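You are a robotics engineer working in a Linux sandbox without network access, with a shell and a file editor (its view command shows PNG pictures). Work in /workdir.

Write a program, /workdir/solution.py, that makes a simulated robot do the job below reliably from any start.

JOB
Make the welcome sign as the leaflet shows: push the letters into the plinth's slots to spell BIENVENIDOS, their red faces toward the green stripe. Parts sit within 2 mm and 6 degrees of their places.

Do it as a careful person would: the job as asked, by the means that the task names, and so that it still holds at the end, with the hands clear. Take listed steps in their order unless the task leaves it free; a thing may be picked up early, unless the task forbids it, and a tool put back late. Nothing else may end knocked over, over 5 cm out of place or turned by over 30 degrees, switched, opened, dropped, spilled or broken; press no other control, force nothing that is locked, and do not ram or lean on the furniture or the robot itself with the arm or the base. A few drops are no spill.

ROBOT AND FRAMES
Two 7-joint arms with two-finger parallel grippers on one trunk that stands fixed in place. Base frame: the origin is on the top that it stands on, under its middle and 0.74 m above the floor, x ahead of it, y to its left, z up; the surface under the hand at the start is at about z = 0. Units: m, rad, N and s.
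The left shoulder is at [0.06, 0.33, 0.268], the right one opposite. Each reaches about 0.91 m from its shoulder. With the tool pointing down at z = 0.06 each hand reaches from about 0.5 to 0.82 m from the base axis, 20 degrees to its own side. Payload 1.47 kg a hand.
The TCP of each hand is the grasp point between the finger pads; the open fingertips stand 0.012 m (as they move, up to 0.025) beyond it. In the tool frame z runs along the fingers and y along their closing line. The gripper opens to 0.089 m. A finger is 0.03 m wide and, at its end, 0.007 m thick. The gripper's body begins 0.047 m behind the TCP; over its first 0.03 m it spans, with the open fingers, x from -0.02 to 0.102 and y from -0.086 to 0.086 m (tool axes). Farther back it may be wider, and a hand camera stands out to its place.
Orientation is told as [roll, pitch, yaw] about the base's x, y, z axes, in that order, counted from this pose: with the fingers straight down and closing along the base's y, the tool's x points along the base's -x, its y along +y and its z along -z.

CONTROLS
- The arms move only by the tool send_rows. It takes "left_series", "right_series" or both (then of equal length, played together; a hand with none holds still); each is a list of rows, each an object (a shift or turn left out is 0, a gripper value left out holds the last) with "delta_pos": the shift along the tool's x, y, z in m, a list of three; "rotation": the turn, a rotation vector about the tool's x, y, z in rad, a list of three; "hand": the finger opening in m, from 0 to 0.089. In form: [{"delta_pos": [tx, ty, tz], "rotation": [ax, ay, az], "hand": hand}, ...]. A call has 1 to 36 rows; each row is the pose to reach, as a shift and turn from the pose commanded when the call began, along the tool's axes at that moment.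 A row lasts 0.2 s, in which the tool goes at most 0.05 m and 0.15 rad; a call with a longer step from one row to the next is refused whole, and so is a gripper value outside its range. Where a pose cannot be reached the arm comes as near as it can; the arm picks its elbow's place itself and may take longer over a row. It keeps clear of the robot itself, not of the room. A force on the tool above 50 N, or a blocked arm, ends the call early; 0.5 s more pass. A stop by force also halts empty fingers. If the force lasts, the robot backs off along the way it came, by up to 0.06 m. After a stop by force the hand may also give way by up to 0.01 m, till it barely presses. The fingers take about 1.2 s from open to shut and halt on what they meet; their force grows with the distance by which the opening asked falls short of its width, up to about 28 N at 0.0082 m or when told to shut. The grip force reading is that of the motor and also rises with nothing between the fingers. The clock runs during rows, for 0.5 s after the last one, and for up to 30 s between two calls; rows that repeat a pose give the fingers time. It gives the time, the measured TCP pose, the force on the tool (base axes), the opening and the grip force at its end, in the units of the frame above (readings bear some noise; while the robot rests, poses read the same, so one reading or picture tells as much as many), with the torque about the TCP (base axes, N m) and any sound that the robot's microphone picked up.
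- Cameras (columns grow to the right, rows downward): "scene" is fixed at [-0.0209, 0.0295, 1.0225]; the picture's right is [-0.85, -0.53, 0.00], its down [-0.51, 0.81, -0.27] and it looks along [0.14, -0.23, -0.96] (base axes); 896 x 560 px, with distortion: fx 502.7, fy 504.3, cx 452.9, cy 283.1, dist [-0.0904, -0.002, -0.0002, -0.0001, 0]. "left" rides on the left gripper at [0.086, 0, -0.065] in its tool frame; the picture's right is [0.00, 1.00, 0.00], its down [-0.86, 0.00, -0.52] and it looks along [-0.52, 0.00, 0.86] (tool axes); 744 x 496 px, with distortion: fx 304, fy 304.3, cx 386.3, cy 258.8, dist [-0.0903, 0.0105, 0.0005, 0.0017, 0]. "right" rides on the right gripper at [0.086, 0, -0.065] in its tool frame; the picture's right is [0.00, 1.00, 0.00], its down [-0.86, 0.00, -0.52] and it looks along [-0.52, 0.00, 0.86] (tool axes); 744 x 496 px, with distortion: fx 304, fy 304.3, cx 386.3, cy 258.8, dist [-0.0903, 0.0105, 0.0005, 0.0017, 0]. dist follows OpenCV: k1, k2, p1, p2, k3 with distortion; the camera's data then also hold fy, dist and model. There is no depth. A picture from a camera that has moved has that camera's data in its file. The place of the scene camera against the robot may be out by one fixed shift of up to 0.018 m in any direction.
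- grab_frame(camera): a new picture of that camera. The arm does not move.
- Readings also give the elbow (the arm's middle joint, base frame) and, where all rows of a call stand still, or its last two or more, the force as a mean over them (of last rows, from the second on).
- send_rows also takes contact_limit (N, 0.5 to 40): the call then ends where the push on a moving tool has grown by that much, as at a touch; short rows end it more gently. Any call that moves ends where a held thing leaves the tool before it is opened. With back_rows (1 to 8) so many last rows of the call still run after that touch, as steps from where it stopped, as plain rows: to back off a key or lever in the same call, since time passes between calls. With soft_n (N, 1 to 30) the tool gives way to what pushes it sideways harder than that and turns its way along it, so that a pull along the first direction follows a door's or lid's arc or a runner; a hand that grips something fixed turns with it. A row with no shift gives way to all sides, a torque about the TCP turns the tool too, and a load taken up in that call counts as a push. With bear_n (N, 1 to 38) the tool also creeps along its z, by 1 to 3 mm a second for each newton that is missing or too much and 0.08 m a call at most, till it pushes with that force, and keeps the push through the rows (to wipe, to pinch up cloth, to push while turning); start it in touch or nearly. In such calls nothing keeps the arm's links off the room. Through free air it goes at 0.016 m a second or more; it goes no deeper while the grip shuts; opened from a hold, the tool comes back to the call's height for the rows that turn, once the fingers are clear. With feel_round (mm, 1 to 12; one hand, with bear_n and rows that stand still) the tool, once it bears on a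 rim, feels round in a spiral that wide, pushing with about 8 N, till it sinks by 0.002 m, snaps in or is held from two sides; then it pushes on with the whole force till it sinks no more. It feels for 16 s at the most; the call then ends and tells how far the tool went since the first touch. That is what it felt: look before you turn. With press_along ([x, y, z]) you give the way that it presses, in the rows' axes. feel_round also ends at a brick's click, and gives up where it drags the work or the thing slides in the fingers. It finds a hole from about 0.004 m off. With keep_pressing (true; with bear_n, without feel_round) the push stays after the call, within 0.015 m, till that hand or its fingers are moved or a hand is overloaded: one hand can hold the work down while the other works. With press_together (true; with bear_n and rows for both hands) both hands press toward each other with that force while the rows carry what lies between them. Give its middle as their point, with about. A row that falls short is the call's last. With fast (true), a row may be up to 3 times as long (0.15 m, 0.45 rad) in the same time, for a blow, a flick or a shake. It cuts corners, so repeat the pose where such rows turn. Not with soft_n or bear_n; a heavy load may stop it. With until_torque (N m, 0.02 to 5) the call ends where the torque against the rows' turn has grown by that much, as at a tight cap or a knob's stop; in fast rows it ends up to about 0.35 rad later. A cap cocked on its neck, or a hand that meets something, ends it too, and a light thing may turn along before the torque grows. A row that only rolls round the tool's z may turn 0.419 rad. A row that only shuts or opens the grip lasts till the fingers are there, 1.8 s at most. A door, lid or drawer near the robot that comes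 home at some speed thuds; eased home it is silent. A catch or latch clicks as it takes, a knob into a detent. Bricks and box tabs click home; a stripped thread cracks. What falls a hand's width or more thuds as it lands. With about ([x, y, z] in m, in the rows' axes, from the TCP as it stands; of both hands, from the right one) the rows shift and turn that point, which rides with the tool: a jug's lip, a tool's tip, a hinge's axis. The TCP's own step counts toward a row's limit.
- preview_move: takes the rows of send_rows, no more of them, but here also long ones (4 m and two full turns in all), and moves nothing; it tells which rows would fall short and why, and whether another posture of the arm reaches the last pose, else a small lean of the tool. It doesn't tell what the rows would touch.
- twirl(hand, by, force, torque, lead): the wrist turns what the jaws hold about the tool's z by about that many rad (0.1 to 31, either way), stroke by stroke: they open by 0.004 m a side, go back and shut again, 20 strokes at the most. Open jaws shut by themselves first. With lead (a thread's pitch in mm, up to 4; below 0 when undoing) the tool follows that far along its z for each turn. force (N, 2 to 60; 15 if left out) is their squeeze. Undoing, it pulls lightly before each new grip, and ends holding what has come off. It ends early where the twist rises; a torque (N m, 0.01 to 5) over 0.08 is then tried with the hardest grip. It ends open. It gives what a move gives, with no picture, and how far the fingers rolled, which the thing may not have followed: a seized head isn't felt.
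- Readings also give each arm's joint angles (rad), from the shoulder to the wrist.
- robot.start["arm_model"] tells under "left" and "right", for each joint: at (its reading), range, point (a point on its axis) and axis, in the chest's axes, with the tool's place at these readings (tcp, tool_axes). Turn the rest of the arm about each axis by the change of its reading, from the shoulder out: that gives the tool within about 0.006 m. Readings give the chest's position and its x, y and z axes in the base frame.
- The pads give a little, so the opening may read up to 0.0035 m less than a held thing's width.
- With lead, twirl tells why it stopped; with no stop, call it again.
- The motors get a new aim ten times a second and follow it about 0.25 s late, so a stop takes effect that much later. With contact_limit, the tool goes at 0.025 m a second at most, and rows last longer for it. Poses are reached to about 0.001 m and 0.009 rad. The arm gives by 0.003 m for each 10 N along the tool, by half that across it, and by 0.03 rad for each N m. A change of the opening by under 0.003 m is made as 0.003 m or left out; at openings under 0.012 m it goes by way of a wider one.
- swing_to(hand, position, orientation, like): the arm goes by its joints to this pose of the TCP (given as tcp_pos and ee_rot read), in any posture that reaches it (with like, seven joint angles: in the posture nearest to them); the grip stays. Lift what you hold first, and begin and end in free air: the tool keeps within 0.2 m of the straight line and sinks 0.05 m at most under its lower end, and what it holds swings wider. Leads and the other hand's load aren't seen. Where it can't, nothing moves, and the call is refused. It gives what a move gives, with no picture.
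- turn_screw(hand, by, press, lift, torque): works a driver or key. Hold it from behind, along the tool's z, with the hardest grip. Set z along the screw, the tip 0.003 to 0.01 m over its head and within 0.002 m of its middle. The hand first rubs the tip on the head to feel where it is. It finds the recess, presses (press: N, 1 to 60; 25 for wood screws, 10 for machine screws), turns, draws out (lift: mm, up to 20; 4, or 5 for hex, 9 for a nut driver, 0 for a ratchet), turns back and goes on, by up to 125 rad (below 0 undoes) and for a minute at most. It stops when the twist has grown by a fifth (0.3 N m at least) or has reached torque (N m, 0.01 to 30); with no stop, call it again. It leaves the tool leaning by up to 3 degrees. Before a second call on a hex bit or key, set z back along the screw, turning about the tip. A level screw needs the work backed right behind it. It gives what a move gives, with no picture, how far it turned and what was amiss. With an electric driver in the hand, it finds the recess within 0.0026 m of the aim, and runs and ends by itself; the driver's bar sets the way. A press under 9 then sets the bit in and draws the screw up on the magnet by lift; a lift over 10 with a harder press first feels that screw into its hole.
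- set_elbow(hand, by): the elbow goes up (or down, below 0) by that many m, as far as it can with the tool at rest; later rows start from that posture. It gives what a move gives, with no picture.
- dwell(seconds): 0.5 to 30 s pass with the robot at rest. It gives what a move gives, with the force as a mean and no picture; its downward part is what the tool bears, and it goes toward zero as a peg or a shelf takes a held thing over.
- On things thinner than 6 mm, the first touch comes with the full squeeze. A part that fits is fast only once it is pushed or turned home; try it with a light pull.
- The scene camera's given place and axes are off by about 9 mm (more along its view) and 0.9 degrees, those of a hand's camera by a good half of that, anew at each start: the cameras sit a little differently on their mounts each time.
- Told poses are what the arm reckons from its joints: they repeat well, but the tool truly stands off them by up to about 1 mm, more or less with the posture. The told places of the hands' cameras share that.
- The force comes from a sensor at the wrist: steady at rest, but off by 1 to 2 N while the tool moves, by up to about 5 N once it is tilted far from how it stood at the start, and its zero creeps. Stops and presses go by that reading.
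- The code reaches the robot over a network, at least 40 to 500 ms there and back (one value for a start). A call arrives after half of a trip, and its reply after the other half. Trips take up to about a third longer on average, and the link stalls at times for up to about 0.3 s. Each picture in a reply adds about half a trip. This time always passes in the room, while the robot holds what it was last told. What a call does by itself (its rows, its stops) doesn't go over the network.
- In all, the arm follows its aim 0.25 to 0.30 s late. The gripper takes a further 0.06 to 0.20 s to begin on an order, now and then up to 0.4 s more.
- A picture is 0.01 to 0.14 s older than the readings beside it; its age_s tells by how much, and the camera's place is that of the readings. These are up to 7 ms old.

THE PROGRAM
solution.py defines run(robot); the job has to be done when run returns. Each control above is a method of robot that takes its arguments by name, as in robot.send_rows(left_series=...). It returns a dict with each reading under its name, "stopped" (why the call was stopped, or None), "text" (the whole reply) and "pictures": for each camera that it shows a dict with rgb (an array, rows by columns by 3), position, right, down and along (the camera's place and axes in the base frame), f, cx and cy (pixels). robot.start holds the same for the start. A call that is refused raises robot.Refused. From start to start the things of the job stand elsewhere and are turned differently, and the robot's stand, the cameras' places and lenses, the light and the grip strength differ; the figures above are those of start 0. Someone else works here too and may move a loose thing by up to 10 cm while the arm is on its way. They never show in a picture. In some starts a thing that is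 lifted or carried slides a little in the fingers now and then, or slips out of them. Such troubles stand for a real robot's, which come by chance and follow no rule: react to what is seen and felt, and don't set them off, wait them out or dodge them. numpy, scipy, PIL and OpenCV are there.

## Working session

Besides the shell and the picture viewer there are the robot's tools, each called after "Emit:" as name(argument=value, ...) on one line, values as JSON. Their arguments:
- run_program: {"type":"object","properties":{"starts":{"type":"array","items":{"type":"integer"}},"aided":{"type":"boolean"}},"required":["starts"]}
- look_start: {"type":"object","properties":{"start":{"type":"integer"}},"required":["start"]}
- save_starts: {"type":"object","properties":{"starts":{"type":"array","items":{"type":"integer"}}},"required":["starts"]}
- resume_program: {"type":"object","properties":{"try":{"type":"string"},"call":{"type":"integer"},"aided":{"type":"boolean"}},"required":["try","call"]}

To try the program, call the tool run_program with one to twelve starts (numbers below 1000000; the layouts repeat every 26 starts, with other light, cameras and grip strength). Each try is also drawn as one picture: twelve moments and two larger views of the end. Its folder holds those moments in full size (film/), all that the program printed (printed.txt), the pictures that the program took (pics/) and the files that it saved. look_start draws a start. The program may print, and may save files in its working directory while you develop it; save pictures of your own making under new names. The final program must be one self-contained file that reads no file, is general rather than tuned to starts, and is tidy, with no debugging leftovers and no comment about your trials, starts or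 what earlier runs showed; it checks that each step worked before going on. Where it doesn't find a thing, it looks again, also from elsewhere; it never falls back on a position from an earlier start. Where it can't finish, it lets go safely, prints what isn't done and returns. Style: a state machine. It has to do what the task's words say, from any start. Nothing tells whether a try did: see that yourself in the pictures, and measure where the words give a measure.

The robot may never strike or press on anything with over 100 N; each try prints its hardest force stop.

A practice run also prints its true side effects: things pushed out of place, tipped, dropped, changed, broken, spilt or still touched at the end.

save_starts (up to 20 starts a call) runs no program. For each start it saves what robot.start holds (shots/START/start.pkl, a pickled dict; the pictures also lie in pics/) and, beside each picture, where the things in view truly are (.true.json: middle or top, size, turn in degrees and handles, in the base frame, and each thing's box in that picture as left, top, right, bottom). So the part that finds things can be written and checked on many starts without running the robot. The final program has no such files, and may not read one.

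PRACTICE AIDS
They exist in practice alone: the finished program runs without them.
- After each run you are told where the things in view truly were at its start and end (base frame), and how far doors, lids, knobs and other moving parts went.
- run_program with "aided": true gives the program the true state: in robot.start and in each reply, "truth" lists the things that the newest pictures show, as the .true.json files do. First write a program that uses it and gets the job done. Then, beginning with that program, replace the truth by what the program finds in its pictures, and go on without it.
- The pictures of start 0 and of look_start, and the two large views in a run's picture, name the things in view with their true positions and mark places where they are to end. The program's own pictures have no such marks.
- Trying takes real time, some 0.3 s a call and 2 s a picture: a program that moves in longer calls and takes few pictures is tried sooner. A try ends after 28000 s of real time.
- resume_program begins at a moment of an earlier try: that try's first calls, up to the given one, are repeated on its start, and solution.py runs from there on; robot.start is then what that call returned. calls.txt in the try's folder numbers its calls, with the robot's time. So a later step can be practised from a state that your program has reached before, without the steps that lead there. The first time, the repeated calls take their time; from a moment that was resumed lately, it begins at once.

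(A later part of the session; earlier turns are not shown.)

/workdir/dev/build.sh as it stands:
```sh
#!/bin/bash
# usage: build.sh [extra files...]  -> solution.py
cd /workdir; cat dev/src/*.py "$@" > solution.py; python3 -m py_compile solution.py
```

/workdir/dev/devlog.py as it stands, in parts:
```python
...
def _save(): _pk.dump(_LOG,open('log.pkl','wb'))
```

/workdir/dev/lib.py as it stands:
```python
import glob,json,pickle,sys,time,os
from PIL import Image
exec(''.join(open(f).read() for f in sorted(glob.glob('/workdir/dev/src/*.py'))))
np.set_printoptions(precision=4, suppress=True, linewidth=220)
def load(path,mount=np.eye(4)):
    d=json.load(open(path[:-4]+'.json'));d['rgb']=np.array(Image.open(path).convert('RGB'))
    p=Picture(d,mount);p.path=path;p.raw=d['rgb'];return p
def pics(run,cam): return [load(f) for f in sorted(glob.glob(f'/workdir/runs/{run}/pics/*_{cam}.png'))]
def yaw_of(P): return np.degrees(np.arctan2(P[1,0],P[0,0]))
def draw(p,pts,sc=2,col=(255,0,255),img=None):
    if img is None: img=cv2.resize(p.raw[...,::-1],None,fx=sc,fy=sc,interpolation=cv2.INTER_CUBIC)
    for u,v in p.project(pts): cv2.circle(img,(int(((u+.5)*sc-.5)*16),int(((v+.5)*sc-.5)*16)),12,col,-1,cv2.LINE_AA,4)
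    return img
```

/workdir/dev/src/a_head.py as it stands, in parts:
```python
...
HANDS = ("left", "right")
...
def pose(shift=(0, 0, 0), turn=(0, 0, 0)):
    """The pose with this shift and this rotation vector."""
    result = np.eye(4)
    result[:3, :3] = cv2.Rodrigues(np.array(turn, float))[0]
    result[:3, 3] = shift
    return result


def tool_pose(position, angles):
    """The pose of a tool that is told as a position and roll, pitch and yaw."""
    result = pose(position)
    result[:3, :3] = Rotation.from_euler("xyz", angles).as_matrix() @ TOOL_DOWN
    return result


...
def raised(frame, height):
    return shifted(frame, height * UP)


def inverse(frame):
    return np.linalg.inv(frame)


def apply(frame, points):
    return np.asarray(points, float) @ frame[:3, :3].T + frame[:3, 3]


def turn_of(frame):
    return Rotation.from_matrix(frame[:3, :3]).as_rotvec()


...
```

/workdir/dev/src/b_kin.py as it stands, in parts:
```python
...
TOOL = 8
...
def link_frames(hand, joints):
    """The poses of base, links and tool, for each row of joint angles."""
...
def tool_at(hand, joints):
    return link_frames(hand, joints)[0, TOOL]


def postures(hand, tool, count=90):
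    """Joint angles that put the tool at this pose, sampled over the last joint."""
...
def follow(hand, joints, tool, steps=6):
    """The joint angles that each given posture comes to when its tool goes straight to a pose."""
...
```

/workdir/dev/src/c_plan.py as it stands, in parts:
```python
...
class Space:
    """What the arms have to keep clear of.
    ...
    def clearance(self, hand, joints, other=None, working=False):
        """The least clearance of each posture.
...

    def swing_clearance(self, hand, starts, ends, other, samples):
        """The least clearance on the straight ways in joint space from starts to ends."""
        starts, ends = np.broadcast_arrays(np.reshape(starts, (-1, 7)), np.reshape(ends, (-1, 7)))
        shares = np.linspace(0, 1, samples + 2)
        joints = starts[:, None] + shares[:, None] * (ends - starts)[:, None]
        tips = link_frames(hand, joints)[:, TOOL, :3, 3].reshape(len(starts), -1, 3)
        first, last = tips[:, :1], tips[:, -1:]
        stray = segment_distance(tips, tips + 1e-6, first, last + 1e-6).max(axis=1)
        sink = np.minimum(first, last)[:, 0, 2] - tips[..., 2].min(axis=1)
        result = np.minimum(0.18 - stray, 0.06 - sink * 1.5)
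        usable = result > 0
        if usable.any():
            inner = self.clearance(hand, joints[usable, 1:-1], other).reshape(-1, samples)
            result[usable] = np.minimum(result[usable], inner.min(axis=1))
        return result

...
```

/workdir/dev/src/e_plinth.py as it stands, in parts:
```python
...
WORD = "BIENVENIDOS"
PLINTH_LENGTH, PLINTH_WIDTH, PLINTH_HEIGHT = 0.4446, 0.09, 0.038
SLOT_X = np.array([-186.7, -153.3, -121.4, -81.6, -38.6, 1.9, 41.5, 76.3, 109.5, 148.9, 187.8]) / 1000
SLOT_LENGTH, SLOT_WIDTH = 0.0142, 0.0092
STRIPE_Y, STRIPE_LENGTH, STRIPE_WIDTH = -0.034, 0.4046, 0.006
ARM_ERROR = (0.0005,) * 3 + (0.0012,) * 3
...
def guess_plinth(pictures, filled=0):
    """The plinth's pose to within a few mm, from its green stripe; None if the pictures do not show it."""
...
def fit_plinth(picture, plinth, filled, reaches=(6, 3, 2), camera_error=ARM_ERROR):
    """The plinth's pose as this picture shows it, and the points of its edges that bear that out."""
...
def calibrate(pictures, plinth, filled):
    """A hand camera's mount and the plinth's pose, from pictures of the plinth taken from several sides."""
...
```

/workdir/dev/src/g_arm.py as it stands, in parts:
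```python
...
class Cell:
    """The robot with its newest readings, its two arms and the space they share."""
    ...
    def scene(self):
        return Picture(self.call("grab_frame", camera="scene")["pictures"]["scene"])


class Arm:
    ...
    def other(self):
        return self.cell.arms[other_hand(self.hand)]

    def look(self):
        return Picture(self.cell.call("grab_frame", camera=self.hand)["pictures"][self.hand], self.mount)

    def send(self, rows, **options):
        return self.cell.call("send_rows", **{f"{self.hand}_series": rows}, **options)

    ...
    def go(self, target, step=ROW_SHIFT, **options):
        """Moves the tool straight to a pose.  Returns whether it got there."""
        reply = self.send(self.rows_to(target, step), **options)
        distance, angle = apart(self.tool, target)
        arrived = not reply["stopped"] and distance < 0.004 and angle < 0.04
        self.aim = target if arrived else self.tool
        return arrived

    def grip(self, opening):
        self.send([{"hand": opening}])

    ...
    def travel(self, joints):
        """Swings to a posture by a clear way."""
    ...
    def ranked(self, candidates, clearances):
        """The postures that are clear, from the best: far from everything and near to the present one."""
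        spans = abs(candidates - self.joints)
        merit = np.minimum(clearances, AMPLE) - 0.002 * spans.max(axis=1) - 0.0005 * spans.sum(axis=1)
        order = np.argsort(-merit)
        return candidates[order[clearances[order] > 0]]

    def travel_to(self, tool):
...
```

View /workdir/dev/m1.png

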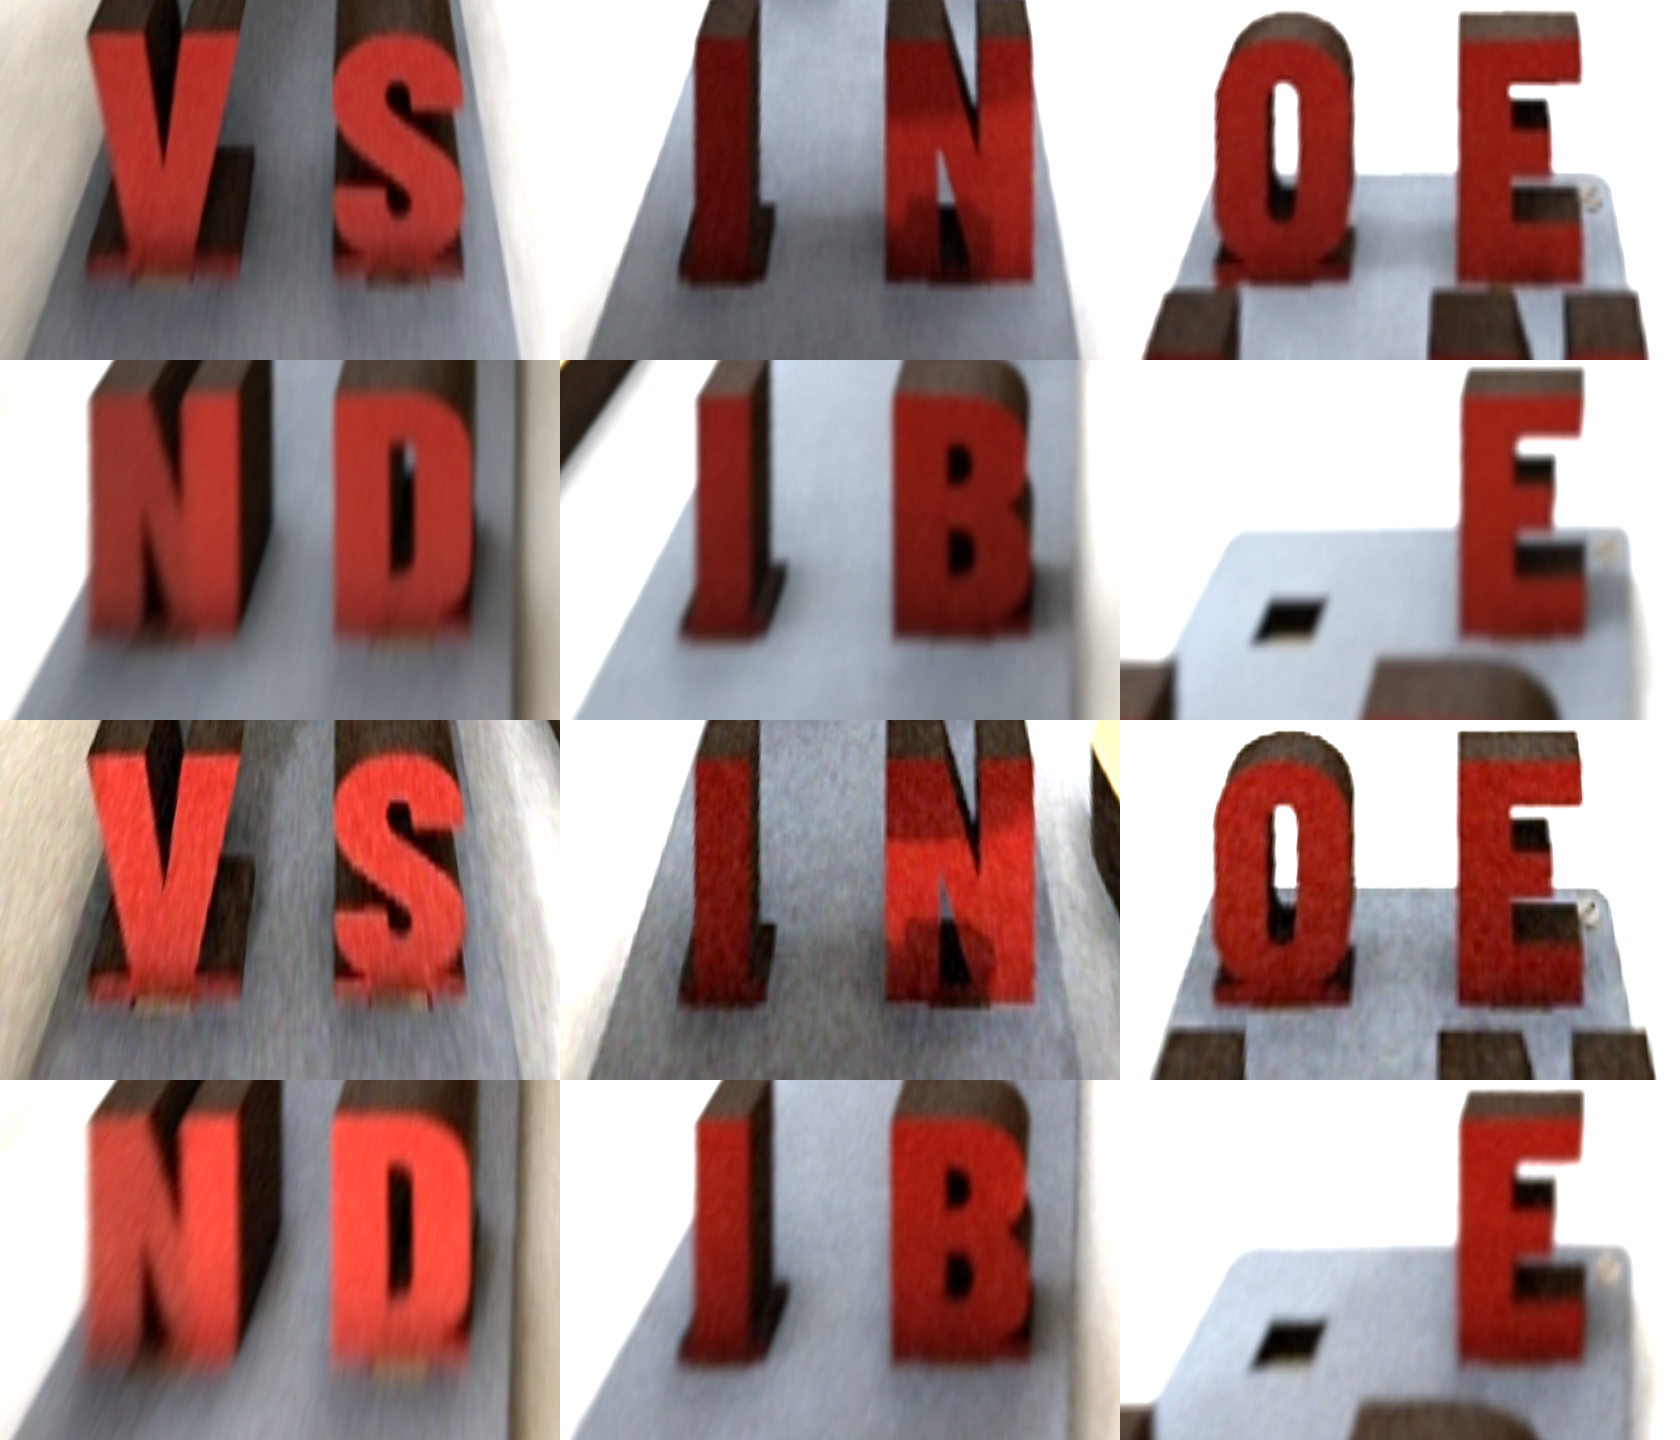

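```bash
cd /workdir; python3 - <<'EOF'
import re
s=open('dev/src/e_plinth.py').read()
s=s.replace("[-186.7, -153.3, -121.4, -81.6, -38.6, 1.9, 41.5, 76.3, 109.5, 148.9, 187.8]","[-186.7, -153.2, -121.3, -81.7, -38.6, 1.8, 41.4, 76.1, 109.3, 148.7, 187.5]")
s=s.replace("SLOT_LENGTH, SLOT_WIDTH = 0.0142, 0.0092","SLOT_LENGTH, SLOT_WIDTH = 0.014, 0.009").replace("0.4446, 0.09","0.445, 0.09").replace("-0.034, 0.4046, 0.006","-0.034, 0.405, 0.0058")
open('dev/src/e_plinth.py','w').write(s)
s=open('dev/src/c_plan.py').read()
s=s.replace('''    def swing_clearance(self''','''    def working_postures(self, hand, hover, low, other):
        """The postures at hover from which the tool can go straight to low, and their clearances."""
        tops = postures(hand, hover)
        tops = tops[self.clearance(hand, tops, other, True) > 0]
        if not len(tops):
            return tops, np.zeros(0)
        bottoms = follow(hand, tops, low)
        clearances = np.min([self.clearance(hand, tops + share * (bottoms - tops), other, True)
                             for share in (0, 0.5, 1)], axis=0)
        missed = np.linalg.norm(link_frames(hand, bottoms)[:, TOOL, :3, 3] - low[:3, 3], axis=1)
        good = (clearances > 0) & (missed < 0.001) & (abs(bottoms - tops).max(axis=1) < 0.9)
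        return tops[good], clearances[good]

    def swing_clearance(self''')
open('dev/src/c_plan.py','w').write(s)
EOF
cat > /tmp/t3.py <<'EOF'
exec(open('/workdir/dev/lib.py').read())
GR=pose((0,0,0.055))@np.diag([1,-1,-1,1.])
sp=Space()
park=postures('left',tool_pose((0.1,0.6,0.36),(0,0,0)));c=sp.clearance('left',park,None);print(park[np.argsort(-np.minimum(c,.03)+.01*abs(park[:,2]))[:3]])
park=park[np.argsort(-np.minimum(c,.03)+.01*abs(park[:,2]))[0]]
racks={'B':(.175,-.52),'N':(.115,-.46),'E':(.235,-.52),'I':(.175,-.46),'D':(.115,-.52),'I2':(.175,.21),'E2':(.235,.15),'V':(.115,.21),'N2':(.175,.15),'O':(.235,.21),'S':(.115,.15)}
for dx in (0,-0.05):
  for k,(x,y) in racks.items():
    g=pose((x+dx,y,0.02),(0,0,-np.pi/2))@GR
    q,c=sp.working_postures('right',raised(g,0.11),g,park)
    norm=q[:,5]>0
    print(k,len(q),'normal',c[norm].max().round(3) if norm.any() else None,'flipped',c[~norm].max().round(3) if (~norm).any() else None, q[c.argmax()].round(1) if len(q) else None)
for s in range(26):
    f=glob.glob(f'shots/{s}/pics/*scene.true.json')
    if not f: continue
    T=json.load(open(f[0]));T=T if isinstance(T,list) else T.get('things',T)
    t=[t for t in T if t['name']=='sign plinth']
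    if not t: print(s,'none');continue
    t=t[0];P=pose(np.array(t['centre'])*[1,1,2],(0,0,np.radians(t['yaw'])))
    sp.easel_foot=max(apply(P,[(a,b,0) for a in(-.2225,.2225) for b in (-.045,.045)])[:,0])
    o=[]
    for x in SLOT_X:
        g=P@pose((x,0,0))@GR
        q,c=sp.working_postures('right',raised(g,0.09),g,park);norm=q[:,5]>0
        o.append('%2d/%2d'%(c[norm].max()*1000 if norm.any() else -1,c[~norm].max()*1000 if (~norm).any() else -1))
    print(s,t['centre'][:2],t['yaw'],' '.join(o))
EOF
python3 /tmp/t3.py
```

```text
[[-1.3598 -0.6876 -0.0409  2.2527 -0.026   1.5761  1.75  ]
 [-1.4962 -0.6878  0.0464  2.2527  0.0294  1.5762  1.6814]
 [-1.2242 -0.6947 -0.1272  2.2517 -0.0813  1.5805  1.8187]]
B 101 normal 0.025 flipped 0.028 [ 0.2 -0.5 -0.9  2.5  2.7 -1.1 -2. ]
N 45 normal None flipped 0.022 [-0.5 -0.7 -0.4  2.7  2.9 -1.1 -2.2]
E 99 normal 0.028 flipped 0.028 [ 0.5 -0.4 -1.1  2.4  2.7 -1.  -1.9]
I 54 normal 0.005 flipped 0.028 [ 0.1 -0.6 -0.6  2.6  2.8 -1.1 -1.8]
D 85 normal 0.015 flipped 0.028 [-0.3 -0.5 -0.7  2.6  2.8 -1.  -2.3]
I2 0 normal None flipped None None
E2 22 normal 0.028 flipped None [ 2.3  0.4 -1.2  1.9  0.4  1.1  2.5]
V 0 normal None flipped None None
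N2 3 normal 0.0 flipped None [-3.  -0.5 -1.7  2.  -0.5  1.1 -3. ]
O 23 normal 0.018 flipped None [ 1.2  0.4  0.1  1.7 -0.   1.1  2.8]
S 0 normal None flipped None None
B 95 normal 0.016 flipped 0.028 [-0.2 -0.5 -0.7  2.5  2.7 -1.  -2.2]
N 47 normal None flipped 0.015 [-0.9 -0.7 -0.3  2.7  2.9 -1.1 -2.6]
E 98 normal 0.027 flipped 0.028 [ 0.2 -0.5 -0.9  2.5  2.7 -1.1 -2. ]
I 48 normal None flipped 0.024 [-0.4 -0.7 -0.4  2.7  2.9 -1.1 -2.2]
D 77 normal 0.012 flipped 0.028 [ 0.6  0.6 -2.5  2.6 -2.7 -1.1  2.6]
I2 0 normal None flipped None None
E2 23 normal 0.006 flipped None [ 0.1  0.5  1.4  2.  -0.6  1.1 -3. ]
V 0 normal None flipped None None
N2 0 normal None flipped None None
O 0 normal None flipped None None
S 0 normal None flipped None None
0 [0.244, -0.181] -106.0 46/45 46/46 46/46 45/46 40/46 29/46 16/46  5/43  1/32 -1/16 -1/10
1 [0.241, -0.189] -81.0 46/46 46/46 45/46 35/46 32/46 27/46 22/46 21/46 19/46 20/46 25/46
2 [0.301, -0.275] 91.0 45/46 42/46 38/46 35/46 35/46 36/46 40/46 45/46 46/46 46/46 46/46
3 [0.26, -0.15] 81.0  8/39 11/46 15/46 24/46 34/46 45/46 46/46 46/46 46/46 46/46 46/45
4 [0.233, -0.121] 108.0 31/46 30/46 30/46 33/46 38/46 45/46 46/46 46/46 46/46 46/46 46/31
5 [0.217, -0.172] -80.0 46/46 46/46 46/46 35/46 26/46 26/46 16/46 15/46 13/46 12/46 16/46
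6 [0.222, -0.182] -93.0 46/46 46/46 46/46 38/46 30/46 23/46 10/46  8/44  4/31  1/25  3/27
7 [0.233, -0.206] -78.0 46/46 46/46 37/46 29/46 29/46 21/46 18/46 17/46 17/46 21/46 26/46
8 [0.216, -0.208] 93.0 10/46  6/36  4/32  6/35 11/46 18/46 28/46 38/46 45/46 46/46 46/46
9 [0.226, -0.156] -89.0 46/46 46/46 46/46 44/46 32/46 32/46 19/46 13/46 11/46  8/39  7/39
10 [0.217, -0.147] 99.0 14/46 13/46 14/46 18/46 26/46 34/46 45/46 46/46 46/46 46/46 46/46
12 [0.202, -0.181] -81.0 37/37 46/46 42/46 31/46 20/46 15/46 10/46  8/40  5/34  6/35 10/44
13 [0.203, -0.192] -86.0 46/46 46/46 40/46 29/46 26/46 11/46  8/45  3/32  1/24  0/25  5/34
14 [0.24, -0.145] 82.0  2/25  4/32 10/45 18/46 29/46 41/46 46/46 46/46 46/46 46/46 46/45
15 [0.206, -0.207] 89.0  2/28 -1/19 -1/16  0/22  7/39 16/46 27/46 37/46 45/46 46/46 46/46
16 [0.248, -0.181] -100.0 46/45 46/46 46/46 45/46 32/46 30/46 16/46 10/46  8/43  4/32  4/29
17 [0.221, -0.197] -90.0 46/46 46/46 43/46 32/46 29/46 15/46 10/46  8/40  5/32  4/31  7/39
18 [0.194, -0.206] -92.0 46/46 46/46 41/46 36/46 23/46  5/38 -1/28 -1/14 -1/ 6 -1/ 6 -1/16
19 [0.211, -0.135] -96.0 46/45 46/46 46/46 46/46 45/46 35/46 24/46  6/41  1/36 -1/17 -1/ 6
20 [0.233, -0.187] -89.0 46/46 46/46 46/46 37/46 32/46 26/46 16/46 14/46 10/46  9/44 12/46
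21 [0.219, -0.164] -90.0 46/46 46/46 46/46 40/46 28/46 29/46 13/46  9/46  7/38  3/30  4/30
22 [0.222, -0.167] -93.0 46/46 46/46 46/46 41/46 29/46 28/46 12/46  8/46  5/36  2/25  1/25
23 [0.222, -0.179] -89.0 46/46 46/46 46/46 36/46 30/46 25/46 13/46 10/46  7/38  6/34  7/38
24 [0.21, -0.197] -94.0 46/46 46/46 43/46 38/46 30/46  9/46  5/44  2/27 -1/17 -1/13 -1/20
25 [0.255, -0.112] -77.0 46/40 46/45 46/46 46/46 46/46 41/46 36/46 36/46 34/46 33/46 34/46
```

```bash
cd /workdir; cat > /tmp/t4.py <<'EOF'
exec(open('/workdir/dev/lib.py').read())
GR=pose((0,0,0.055))@np.diag([1,-1,-1,1.])
sp=Space()
racks={'I2':(.175,.21),'E2':(.235,.15),'V':(.115,.21),'N2':(.175,.15),'O':(.235,.21),'S':(.115,.15)}
def show(park):
    o=[]
    for dx in (0,-0.05):
      for k,(x,y) in racks.items():
        g=pose((x+dx,y,0.02),(0,0,-np.pi/2))@GR
        q,c=sp.working_postures('right',raised(g,0.11),g,park)
        norm=q[:,5]>0
        o.append('%s %2d/%2d'%(k,c[norm].max()*1000 if norm.any() else -1,c[~norm].max()*1000 if (~norm).any() else -1))
    print(None if park is None else (park, tool_at('left',park)[:3,3].round(2),sp.clearance('left',park).round(3)),' '.join(o))
show(None)
for park in [(-1.57,0,0,2.3,0,0.84,1.57),(-2.2,0,0,2.2,0,0.94,1),(-2.4,0.2,0,1.8,0,1.14,1),(-2.6,0.2,0,1.8,0,1.14,1),(-1.2,0.1,0,2.2,0,0.84,1.57),(-0.8,0.1,0,2.0,0,1.04,1.57),(1.7,0,-2.6,2.3,2.6,-1.0,0),(2.6,0.2,0,1.8,0,1.14,0),(2.8,0.2,0.8,1.8,0,1.14,0),(1.5,-0.3,2.0,1.8,0,1.14,0),(1.5,-0.3,-2.6,2.0,0,1.0,0)]:
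    show(np.array(park,float))
for k,(x,y) in racks.items():
    g=pose((x,y,0.02),(0,0,-np.pi/2))@GR
    q,c=sp.working_postures('right',raised(g,0.11),g,None)
    print(k);i=np.argsort(-c)[:3];print(np.column_stack((q[i],c[i])).round(3))
EOF
python3 /tmp/t4.py
```

```text
None I2 28/ 3 E2 28/27 V  8/-1 N2 28/27 O 28/-1 S 28/11 I2 12/-1 E2 28/27 V -1/-1 N2 28/10 O 28/-1 S  8/ 8
(array([-1.57,  0.  ,  0.  ,  2.3 ,  0.  ,  0.84,  1.57]), array([0.06, 0.77, 0.14]), array([-0.126])) I2 17/-1 E2 28/27 V  9/-1 N2 28/ 2 O 28/-1 S 28/ 8 I2  8/-1 E2 28/ 8 V  8/-1 N2 28/ 8 O 20/-1 S  8/ 8
(array([-2.2 ,  0.  ,  0.  ,  2.2 ,  0.  ,  0.94,  1.  ]), array([-0.21,  0.69,  0.18]), array([-0.095])) I2 28/-1 E2 28/27 V 17/-1 N2 28/27 O 28/-1 S 28/ 8 I2 21/-1 E2 28/27 V  2/-1 N2 28/10 O 28/-1 S  8/ 8
(array([-2.4 ,  0.2 ,  0.  ,  1.8 ,  0.  ,  1.14,  1.  ]), array([-0.33,  0.69,  0.23]), array([-0.044])) I2 28/ 3 E2 28/27 V 15/-1 N2 28/27 O 28/-1 S 28/14 I2 19/-1 E2 28/27 V  0/-1 N2 28/16 O 28/-1 S  8/ 8
(array([-2.6 ,  0.2 ,  0.  ,  1.8 ,  0.  ,  1.14,  1.  ]), array([-0.39,  0.6 ,  0.23]), array([-0.044])) I2 28/ 4 E2 28/27 V 13/-1 N2 28/27 O 28/-1 S 28/14 I2 17/-1 E2 28/27 V -1/-1 N2 28/15 O 28/-1 S  8/ 8
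(array([-1.2 ,  0.1 ,  0.  ,  2.2 ,  0.  ,  0.84,  1.57]), array([0.23, 0.76, 0.14]), array([-0.133])) I2 -1/-1 E2 28/27 V -1/-1 N2 28/-1 O 27/-1 S 28/ 7 I2 -1/-1 E2 28/ 1 V -1/-1 N2 28/ 2 O -1/-1 S  8/ 8
(array([-0.8 ,  0.1 ,  0.  ,  2.  ,  0.  ,  1.04,  1.57]), array([0.4 , 0.68, 0.2 ]), array([-0.069])) I2 -1/-1 E2 28/24 V -1/-1 N2 28/-1 O 24/-1 S 20/-1 I2 -1/-1 E2 28/-1 V -1/-1 N2 21/-1 O -1/-1 S  8/ 8
(array([ 1.7,  0. , -2.6,  2.3,  2.6, -1. ,  0. ]), array([0.13, 0.62, 0.19]), array([-0.081])) I2 28/ 3 E2 28/27 V 15/-1 N2 28/27 O 28/-1 S 28/ 8 I2 18/-1 E2 28/27 V  7/-1 N2 28/10 O 28/-1 S  8/ 8
(array([2.6 , 0.2 , 0.  , 1.8 , 0.  , 1.14, 0.  ]), array([-0.39,  0.06,  0.23]), array([0.02])) I2 28/ 4 E2 28/27 V  8/-1 N2 28/27 O 28/-1 S 28/ 3 I2 12/-1 E2 28/27 V -1/-1 N2 28/10 O 28/-1 S  8/ 0
(array([2.8 , 0.2 , 0.8 , 1.8 , 0.  , 1.14, 0.  ]), array([-0.42,  0.56,  0.26]), array([-0.012])) I2 28/ 4 E2 28/27 V  8/-1 N2 28/27 O 28/-1 S 28/ 6 I2 12/-1 E2 28/27 V -1/-1 N2 28/11 O 28/-1 S  8/ 8
(array([ 1.5 , -0.3 ,  2.  ,  1.8 ,  0.  ,  1.14,  0.  ]), array([-0.43,  0.52,  0.26]), array([-0.004])) I2 28/ 4 E2 28/27 V 18/-1 N2 28/27 O 28/-1 S 28/21 I2 20/-1 E2 28/27 V  8/-1 N2 28/20 O 28/-1 S  8/ 8
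(array([ 1.5, -0.3, -2.6,  2. ,  0. ,  1. ,  0. ]), array([0.29, 0.76, 0.13]), array([-0.142])) I2 28/ 4 E2 28/27 V 18/-1 N2 28/27 O 28/-1 S 28/21 I2 20/-1 E2 28/27 V  8/-1 N2 28/20 O 28/-1 S  8/ 8
I2
[[ 0.322  0.912  1.462  1.704 -0.923  1.404 -2.779  0.028]
 [-2.82  -0.912 -1.679  1.704 -0.923  1.404 -2.779  0.028]
 [ 2.04   0.416 -0.792  1.76   0.328  1.103  2.711  0.028]]
E2
[[ 2.256  0.386 -1.153  1.936  0.402  1.077  2.505  0.028]
 [-0.886 -0.386  1.989  1.936  0.402  1.077  2.505  0.028]
 [ 2.145  0.312 -1.009  1.942  0.304  1.05   2.574  0.028]]
V
[[-2.573 -0.502 -2.073  1.792 -0.483  1.14  -2.917  0.008]
 [ 0.569  0.502  1.069  1.792 -0.483  1.14  -2.917  0.008]
 [ 0.494  0.589  1.192  1.782 -0.591  1.186 -2.848  0.008]]
N2
[[ 2.37   0.255 -1.103  2.015  0.266  1.026  2.711  0.028]
 [-0.772 -0.255  2.039  2.015  0.266  1.026  2.711  0.028]
 [ 2.179  0.188 -0.887  2.019  0.172  1.01   2.779  0.028]]
O
[[ 2.044  0.564 -0.983  1.674  0.503  1.179  2.505  0.028]
 [-1.097 -0.564  2.158  1.674  0.503  1.179  2.505  0.028]
 [-1.206 -0.492  2.316  1.682  0.392  1.141  2.574  0.028]]
S
[[ 0.138  0.596  1.516  2.024 -0.654  1.17  -2.779  0.028]
 [ 0.137  0.706  1.567  2.012 -0.756  1.237 -2.711  0.028]
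 [ 0.145  0.83   1.62   1.999 -0.864  1.321 -2.642  0.028]]
```

```bash
cd /workdir; cat > /tmp/t5.py <<'EOF'
exec(open('/workdir/dev/lib.py').read())
cal=pickle.load(open('/tmp/cal.pkl','rb'))
for sub in [(0,4,5),(0,2,4,5),(0,4,5,9),(0,4,5,6),(0,4,9),(4,5,9),(0,5,9),(0,4,7),(0,2,5,9)]:
  o=[]
  for run in ['008_start9','008_start30','008_start44']:
    for cam in HANDS:
        ps=pics(run,cam)[1:]
        if len(ps)<10: continue
        G=guess_plinth([ps[k] for k in sub])
        M,P,ag,v=calibrate([ps[k] for k in sub],G,0)
        M0=cal[run,cam][0]
        # point 0.16 below TCP, in told camera frame
        c=np.array([[0,1,0],[-.857,0,-.515],[-.515,0,.857]]);pt=c@(np.array([0,0,.15])-[.086,0,-.065])
        o.append((c.T@(apply(M@inverse(M0),pt)-pt)*1000).round(1))
  print(sub,*o)
EOF
python3 /tmp/t5.py
cat > dev/exp2.py <<'EOF'
def down(x,y,z,yaw,pitch=0,roll=0): return tool_pose((x,y,z),np.radians([roll,pitch,yaw]))
GRASP=pose((0,0,0.055))@np.diag([1,-1,-1,1.])
PARK=np.array([-2.3,-0.1,0,2.0,0,1.25,0.8])
def best(A,hover,low):
    q,c=A.cell.space.working_postures(A.hand,hover,low,A.other.joints)
    return A.ranked(q,c)[0]
def _run(robot):
    c=Cell(robot);L,R=c.arms['left'],c.arms['right']
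    L.grip(0.03);R.grip(0.03)
    t=L.tool;L.go(raised(t,max(0,0.36-t[2,3])));L.go(down(0.3,0.05,0.33,0))
    L.travel_to(down(0.2,0.1,0.28,0));p1=L.look()
    L.travel(PARK)
    R.travel_to(down(0.25,-0.5,0.28,0));p2=R.look()
    P=guess_plinth([p1,p2]);x,y=P[:2,3]
    c.space.easel_foot=max(apply(P,[(a,b,0) for a in(-.2225,.2225) for b in (-.045,.045)])[:,0])
    ps=[p2]
    for v in [(x+0.03,y+0.1,0.22,0),(x,y+0.1,0.2,90),(x-0.02,y+0.1,0.22,180)]:
        R.travel_to(down(*v));ps.append(R.look())
    R.mount,P,ag,v=calibrate(ps,P,0);print('mount',v[4:10],P[:3,3])
    for k,(name,xy,off) in enumerate([('B',(.175,-.52),(0,0)),('I',(.175,-.46),(0.0015,0)),('E',(.235,-.52),(0,0.0015)),('N',(.115,-.46),(0.003,0.002))]):
        print(name)
        g=pose((*xy,0.02),(0,0,-np.pi/2))@GRASP;h=raised(g,0.11)
        R.travel(best(R,h,g));R.go(h);R.look()
        R.go(raised(g,0.03));R.go(g,step=0.01,contact_limit=8);R.grip(0.0);R.look()
        R.go(raised(g,0.02),step=0.005);R.go(h);R.look()
        s=P@pose((SLOT_X[k],0,0))@GRASP;h=raised(s,0.09)
        R.travel(best(R,h,s));p=R.look()
        P2,ag=fit_plinth(p,P,k);print('plinth',(inverse(P)@P2)[:3,3]*1000,turn_of(inverse(P)@P2),len(ag));P=pose((*P2[:2,3],0.038),(0,0,np.arctan2(P2[1,0],P2[0,0])))
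        s=P@pose((SLOT_X[k]+off[0],off[1],0))@GRASP
        print('target',s[:3,3])
        R.go(raised(s,0.02));R.look()
        R.go(raised(s,-0.002),step=0.002,contact_limit=4)
        if k<2:
            for f in (5,10,20,30):
                R.send([{}]*8,bear_n=f)
        else:
            R.send([{}]*4,bear_n=25,feel_round=5)
        R.aim=R.tool
        R.look()
        R.go(raised(R.tool,0.003),step=0.001,contact_limit=3)
        R.grip(0.03);R.go(raised(R.tool,0.1));R.look()
    R.travel_to(down(x-0.02,y+0.1,0.22,0));R.look()
EOF
dev/build.sh dev/devlog.py dev/exp2.py
```

```text
(0, 4, 5) [-0.1 -0.2 -0.3] [ 0.8 -0.1  0.5] [-0.1 -0.1 -0.2] [ 3.1  3.3 -0.5] [ 0.4 -0.2  0.1]
(0, 2, 4, 5) [-0.  -0.1 -0.2] [0.8 0.  0.5] [-0.1 -0.1 -0.1] [-0.5 -0.6 -0.3] [ 0.5 -0.1  0.2]
(0, 4, 5, 9) [-4.5 -0.9 -0.7] [-0.2  0.1  0.8] [-0.  -0.  -0.2] [-0.   0.2 -0.1] [-0.  -0.   0.3]
(0, 4, 5, 6) [ 0.2  0.1 -0.4] [ 0.1 -0.1  0.7] [-0.  -0.  -0.2] [ 0.1  0.1 -0.5] [ 0.2 -0.2  0.2]
(0, 4, 9) [ 0.  -0.2 -0.2] [-0.7  0.1  1.1] [-0.1 -0.1 -0.1] [ 0.1  0.1 -0.1] [-0.2  0.1  0.1]
(4, 5, 9) [-5.2  2.6 -0.1] [-0.3 -0.3  0.8] [-0.  -0.  -0.2] [ 0.1  0.1 -0.3] [-0.1 -0.2  0.3]
(0, 5, 9) [-6.7 -0.1 -0.1] [-0.4  0.5  1. ] [-0.  -0.1 -0.1] [  0.6 -16.2  -0.1] [-0.1  0.1  0.4]
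(0, 4, 7) [-0.2  0.2 -0.6] [0.6 0.1 0.5] [-0.1 -0.  -0.1] [-0.2  0.1 -0.5] [ 0.3 -0.3  0.4]
(0, 2, 5, 9) [-6.8 -0.2  0.2] [-0.4  0.6  0.9] [-0.  -0.1  0.1] [ 7.2  3.3 -0.4] [-0.1  0.2  0.3]
```

Emit:
run_program(starts=[9])

```text
start 9: the program crashed; ended at 0 s after 0 calls; force stops 0; side effects: none; picture: runs/009_start9/film.png
truly, at the start (base frame, m): sign plinth middle [0.226, -0.156, 0.019], turned -89.0 degrees; red letter b middle [0.175, -0.52, 0.043], turned -90.0 degrees; red letter i middle [0.175, 0.21, 0.043], turned -90.0 degrees; red letter e middle [0.235, 0.15, 0.043], turned -90.0 degrees; red letter n middle [0.115, -0.46, 0.043], turned -90.0 degrees; red letter v middle [0.115, 0.21, 0.043], turned -90.0 degrees; red letter e middle [0.235, -0.52, 0.043], turned -90.0 degrees; red letter n middle [0.175, 0.15, 0.043], turned -90.0 degrees; red letter i middle [0.175, -0.46, 0.043], turned -90.0 degrees; red letter d middle [0.115, -0.52, 0.043], turned -90.0 degrees; red letter o middle [0.235, 0.21, 0.043], turned -90.0 degrees; red letter s middle [0.115, 0.15, 0.043], turned -90.0 degrees; leaflet middle [0.497, -0.144, 0.133], turned -94.0 degrees
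truly, at the end (base frame, m): sign plinth middle [0.226, -0.156, 0.019], turned -89.0 degrees; red letter b middle [0.175, -0.52, 0.043], turned -90.0 degrees; red letter i middle [0.175, 0.21, 0.043], turned -90.0 degrees; red letter e middle [0.235, 0.15, 0.043], turned -90.0 degrees; red letter n middle [0.115, -0.46, 0.043], turned -90.0 degrees; red letter v middle [0.115, 0.21, 0.043], turned -90.0 degrees; red letter e middle [0.235, -0.52, 0.043], turned -90.0 degrees; red letter n middle [0.175, 0.15, 0.043], turned -90.0 degrees; red letter i middle [0.175, -0.46, 0.043], turned -90.0 degrees; red letter d middle [0.115, -0.52, 0.043], turned -90.0 degrees; red letter o middle [0.235, 0.21, 0.043], turned -90.0 degrees; red letter s middle [0.115, 0.15, 0.043], turned -90.0 degrees; leaflet middle [0.497, -0.144, 0.133], turned -94.0 degrees
Traceback (most recent call last):
KeyError: 'run'
```

```bash
cd /workdir; cat >> dev/devlog.py <<'EOF'
def run(robot):
    try: _run(robot)
    except Exception: print(_tb.format_exc())
    _save()
def down(x,y,z,yaw,pitch=0,roll=0): return tool_pose((x,y,z),np.radians([roll,pitch,yaw]))
EOF
dev/build.sh dev/devlog.py dev/exp2.py; grep -c "^def run" solution.py
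```

```text
1
```

Emit:
run_program(starts=[9], aided=true)

```text
start 9: the program ran to its end; ended at 182 s after 118 calls; force stops 0; side effects: none; picture: runs/010_start9/film.png
truly, at the start (base frame, m): sign plinth middle [0.226, -0.156, 0.019], turned -89.0 degrees; red letter b middle [0.175, -0.52, 0.043], turned -90.0 degrees; red letter i middle [0.175, 0.21, 0.043], turned -90.0 degrees; red letter e middle [0.235, 0.15, 0.043], turned -90.0 degrees; red letter n middle [0.115, -0.46, 0.043], turned -90.0 degrees; red letter v middle [0.115, 0.21, 0.043], turned -90.0 degrees; red letter e middle [0.235, -0.52, 0.043], turned -90.0 degrees; red letter n middle [0.175, 0.15, 0.043], turned -90.0 degrees; red letter i middle [0.175, -0.46, 0.043], turned -90.0 degrees; red letter d middle [0.115, -0.52, 0.043], turned -90.0 degrees; red letter o middle [0.235, 0.21, 0.043], turned -90.0 degrees; red letter s middle [0.115, 0.15, 0.043], turned -90.0 degrees; leaflet middle [0.497, -0.144, 0.133], turned -94.0 degrees
truly, at the end (base frame, m): sign plinth middle [0.227, -0.156, 0.019], turned -90.0 degrees; red letter b middle [0.22, 0.179, 0.035], turned 88.0 degrees; red letter i middle [0.175, 0.21, 0.043], turned -90.0 degrees; red letter e middle [0.235, 0.15, 0.043], turned -90.0 degrees; red letter n middle [0.227, -0.074, 0.063], turned -90.0 degrees; red letter v middle [0.115, 0.21, 0.043], turned -90.0 degrees; red letter e middle [0.226, -0.035, 0.063], turned -90.0 degrees; red letter n middle [0.175, 0.15, 0.043], turned -90.0 degrees; red letter i middle [0.226, -0.003, 0.063], turned -89.0 degrees; red letter o middle [0.235, 0.21, 0.043], turned -90.0 degrees; red letter s middle [0.115, 0.15, 0.043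], turned -90.0 degrees; leaflet middle [0.497, -0.144, 0.133], turned -94.0 degrees; handle bar middle [0.075, 0.62, 0.018], turned -90.0 degrees
56, 2.86, 2.76, -0.74, -2.15]   
   #103 161.0 send_ r [0.1151, -0.4597, 0.1856] [0.002, 0.002, 1.571] F[0.1, -0.3, -0.9] gap 0.0092 23.9 q[-0.4, -0.69, -0.44, 2.71, 2.83, -1.1, -2.17]   
   #104 pic right
   #105 164.7 swing r [0.3066, -0.1087, 0.2431] [-0.264, 0.192, 1.621] F[0.3, -0.5, -0.5] gap 0.0087 23.7 q[-0.37, 0.02, 1.39, 2.04, 2.76, -1.13, -0.45]   
   #106 165.9 swing r [0.2256, -0.0746, 0.1829] [0.003, 0.002, 1.586] F[0.0, -0.3, -0.5] gap 0.0087 23.5 q[-0.44, 0.34, 1.67, 2.19, 2.75, -1.03, -0.14]   
   #107 pic right
plinth [ 0.5139  0.3094 -0.5291] [ 0.     -0.0004 -0.0044] 256
target [ 0.228  -0.0777  0.093 ]
   #108 167.3 send_ r [0.228, -0.0777, 0.1133] [0.002, 0.002, 1.578] F[-0.1, -0.3, -0.2] gap 0.0087 23.6 q[-0.19, 0.38, 1.4, 2.29, 2.63, -0.85, -0.03]   
   #109 pic right
   #110 169.1 send_ r [0.2282, -0.0772, 0.1083] [0.002, 0.004, 1.578] F[-0.1, -0.6, 0.1] gap 0.0087 23.8 q[-0.16, 0.39, 1.37, 2.3, 2.62, -0.84, -0.02] {'contact_limit': 4} stopped in row 5 (right hand): the force on the tool changed by as much as was asked; the commanded pose now lies on the row's line, as far along as the tool got ["stopped in row 5 (right hand): the force on the tool changed by as much as was asked; the commanded pose now lies on the row's line, as far along as the tool got"]
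   #111 174.2 send_ r [0.2267, -0.0752, 0.0934] [-0.007, -0.002, 1.578] F[-0.3, -0.9, 0.7] gap 0.0087 23.9 q[-0.1, 0.4, 1.32, 2.32, 2.58, -0.8, 0.04] {'bear_n': 25, 'feel_round': 5} stopped in row 4 (right hand): it sank and bears again, or is held from two sides; the commanded pose is now the measured one ['the right tool went since the first touch: [-0.0014, 0.0018, -0.0149]', 'stopped in row 4 (right hand): it sank and bears again, or is held from two sides; the commanded pose is now the measured one']
   #112 pic right
   #113 175.8 send_ r [0.2269, -0.0752, 0.0967] [-0.007, -0.004, 1.578] F[-0.2, -0.2, -0.6] gap 0.0087 24.5 q[-0.12, 0.4, 1.33, 2.32, 2.58, -0.8, 0.02] {'contact_limit': 3}  
   #114 177.3 send_ r [0.2269, -0.0752, 0.0967] [-0.007, -0.003, 1.576] F[0.0, -0.2, -0.5] gap 0.0297 0.0 q[-0.12, 0.4, 1.33, 2.32, 2.58, -0.8, 0.02]   
   #115 178.7 send_ r [0.2273, -0.0749, 0.1963] [-0.007, -0.005, 1.578] F[0.2, -0.1, -0.8] gap 0.0297 0.1 q[-0.51, 0.33, 1.74, 2.17, 2.76, -1.06, -0.14]   
   #116 pic right
   #117 181.6 swing r [0.2168, -0.0527, 0.22] [0.002, 0.0, 0.0] F[-0.2, -0.2, -0.5] gap 0.0297 0.0 q[-0.37, 0.33, 1.67, 2.07, 2.78, -1.13, 1.47]   
   #118 pic right
```

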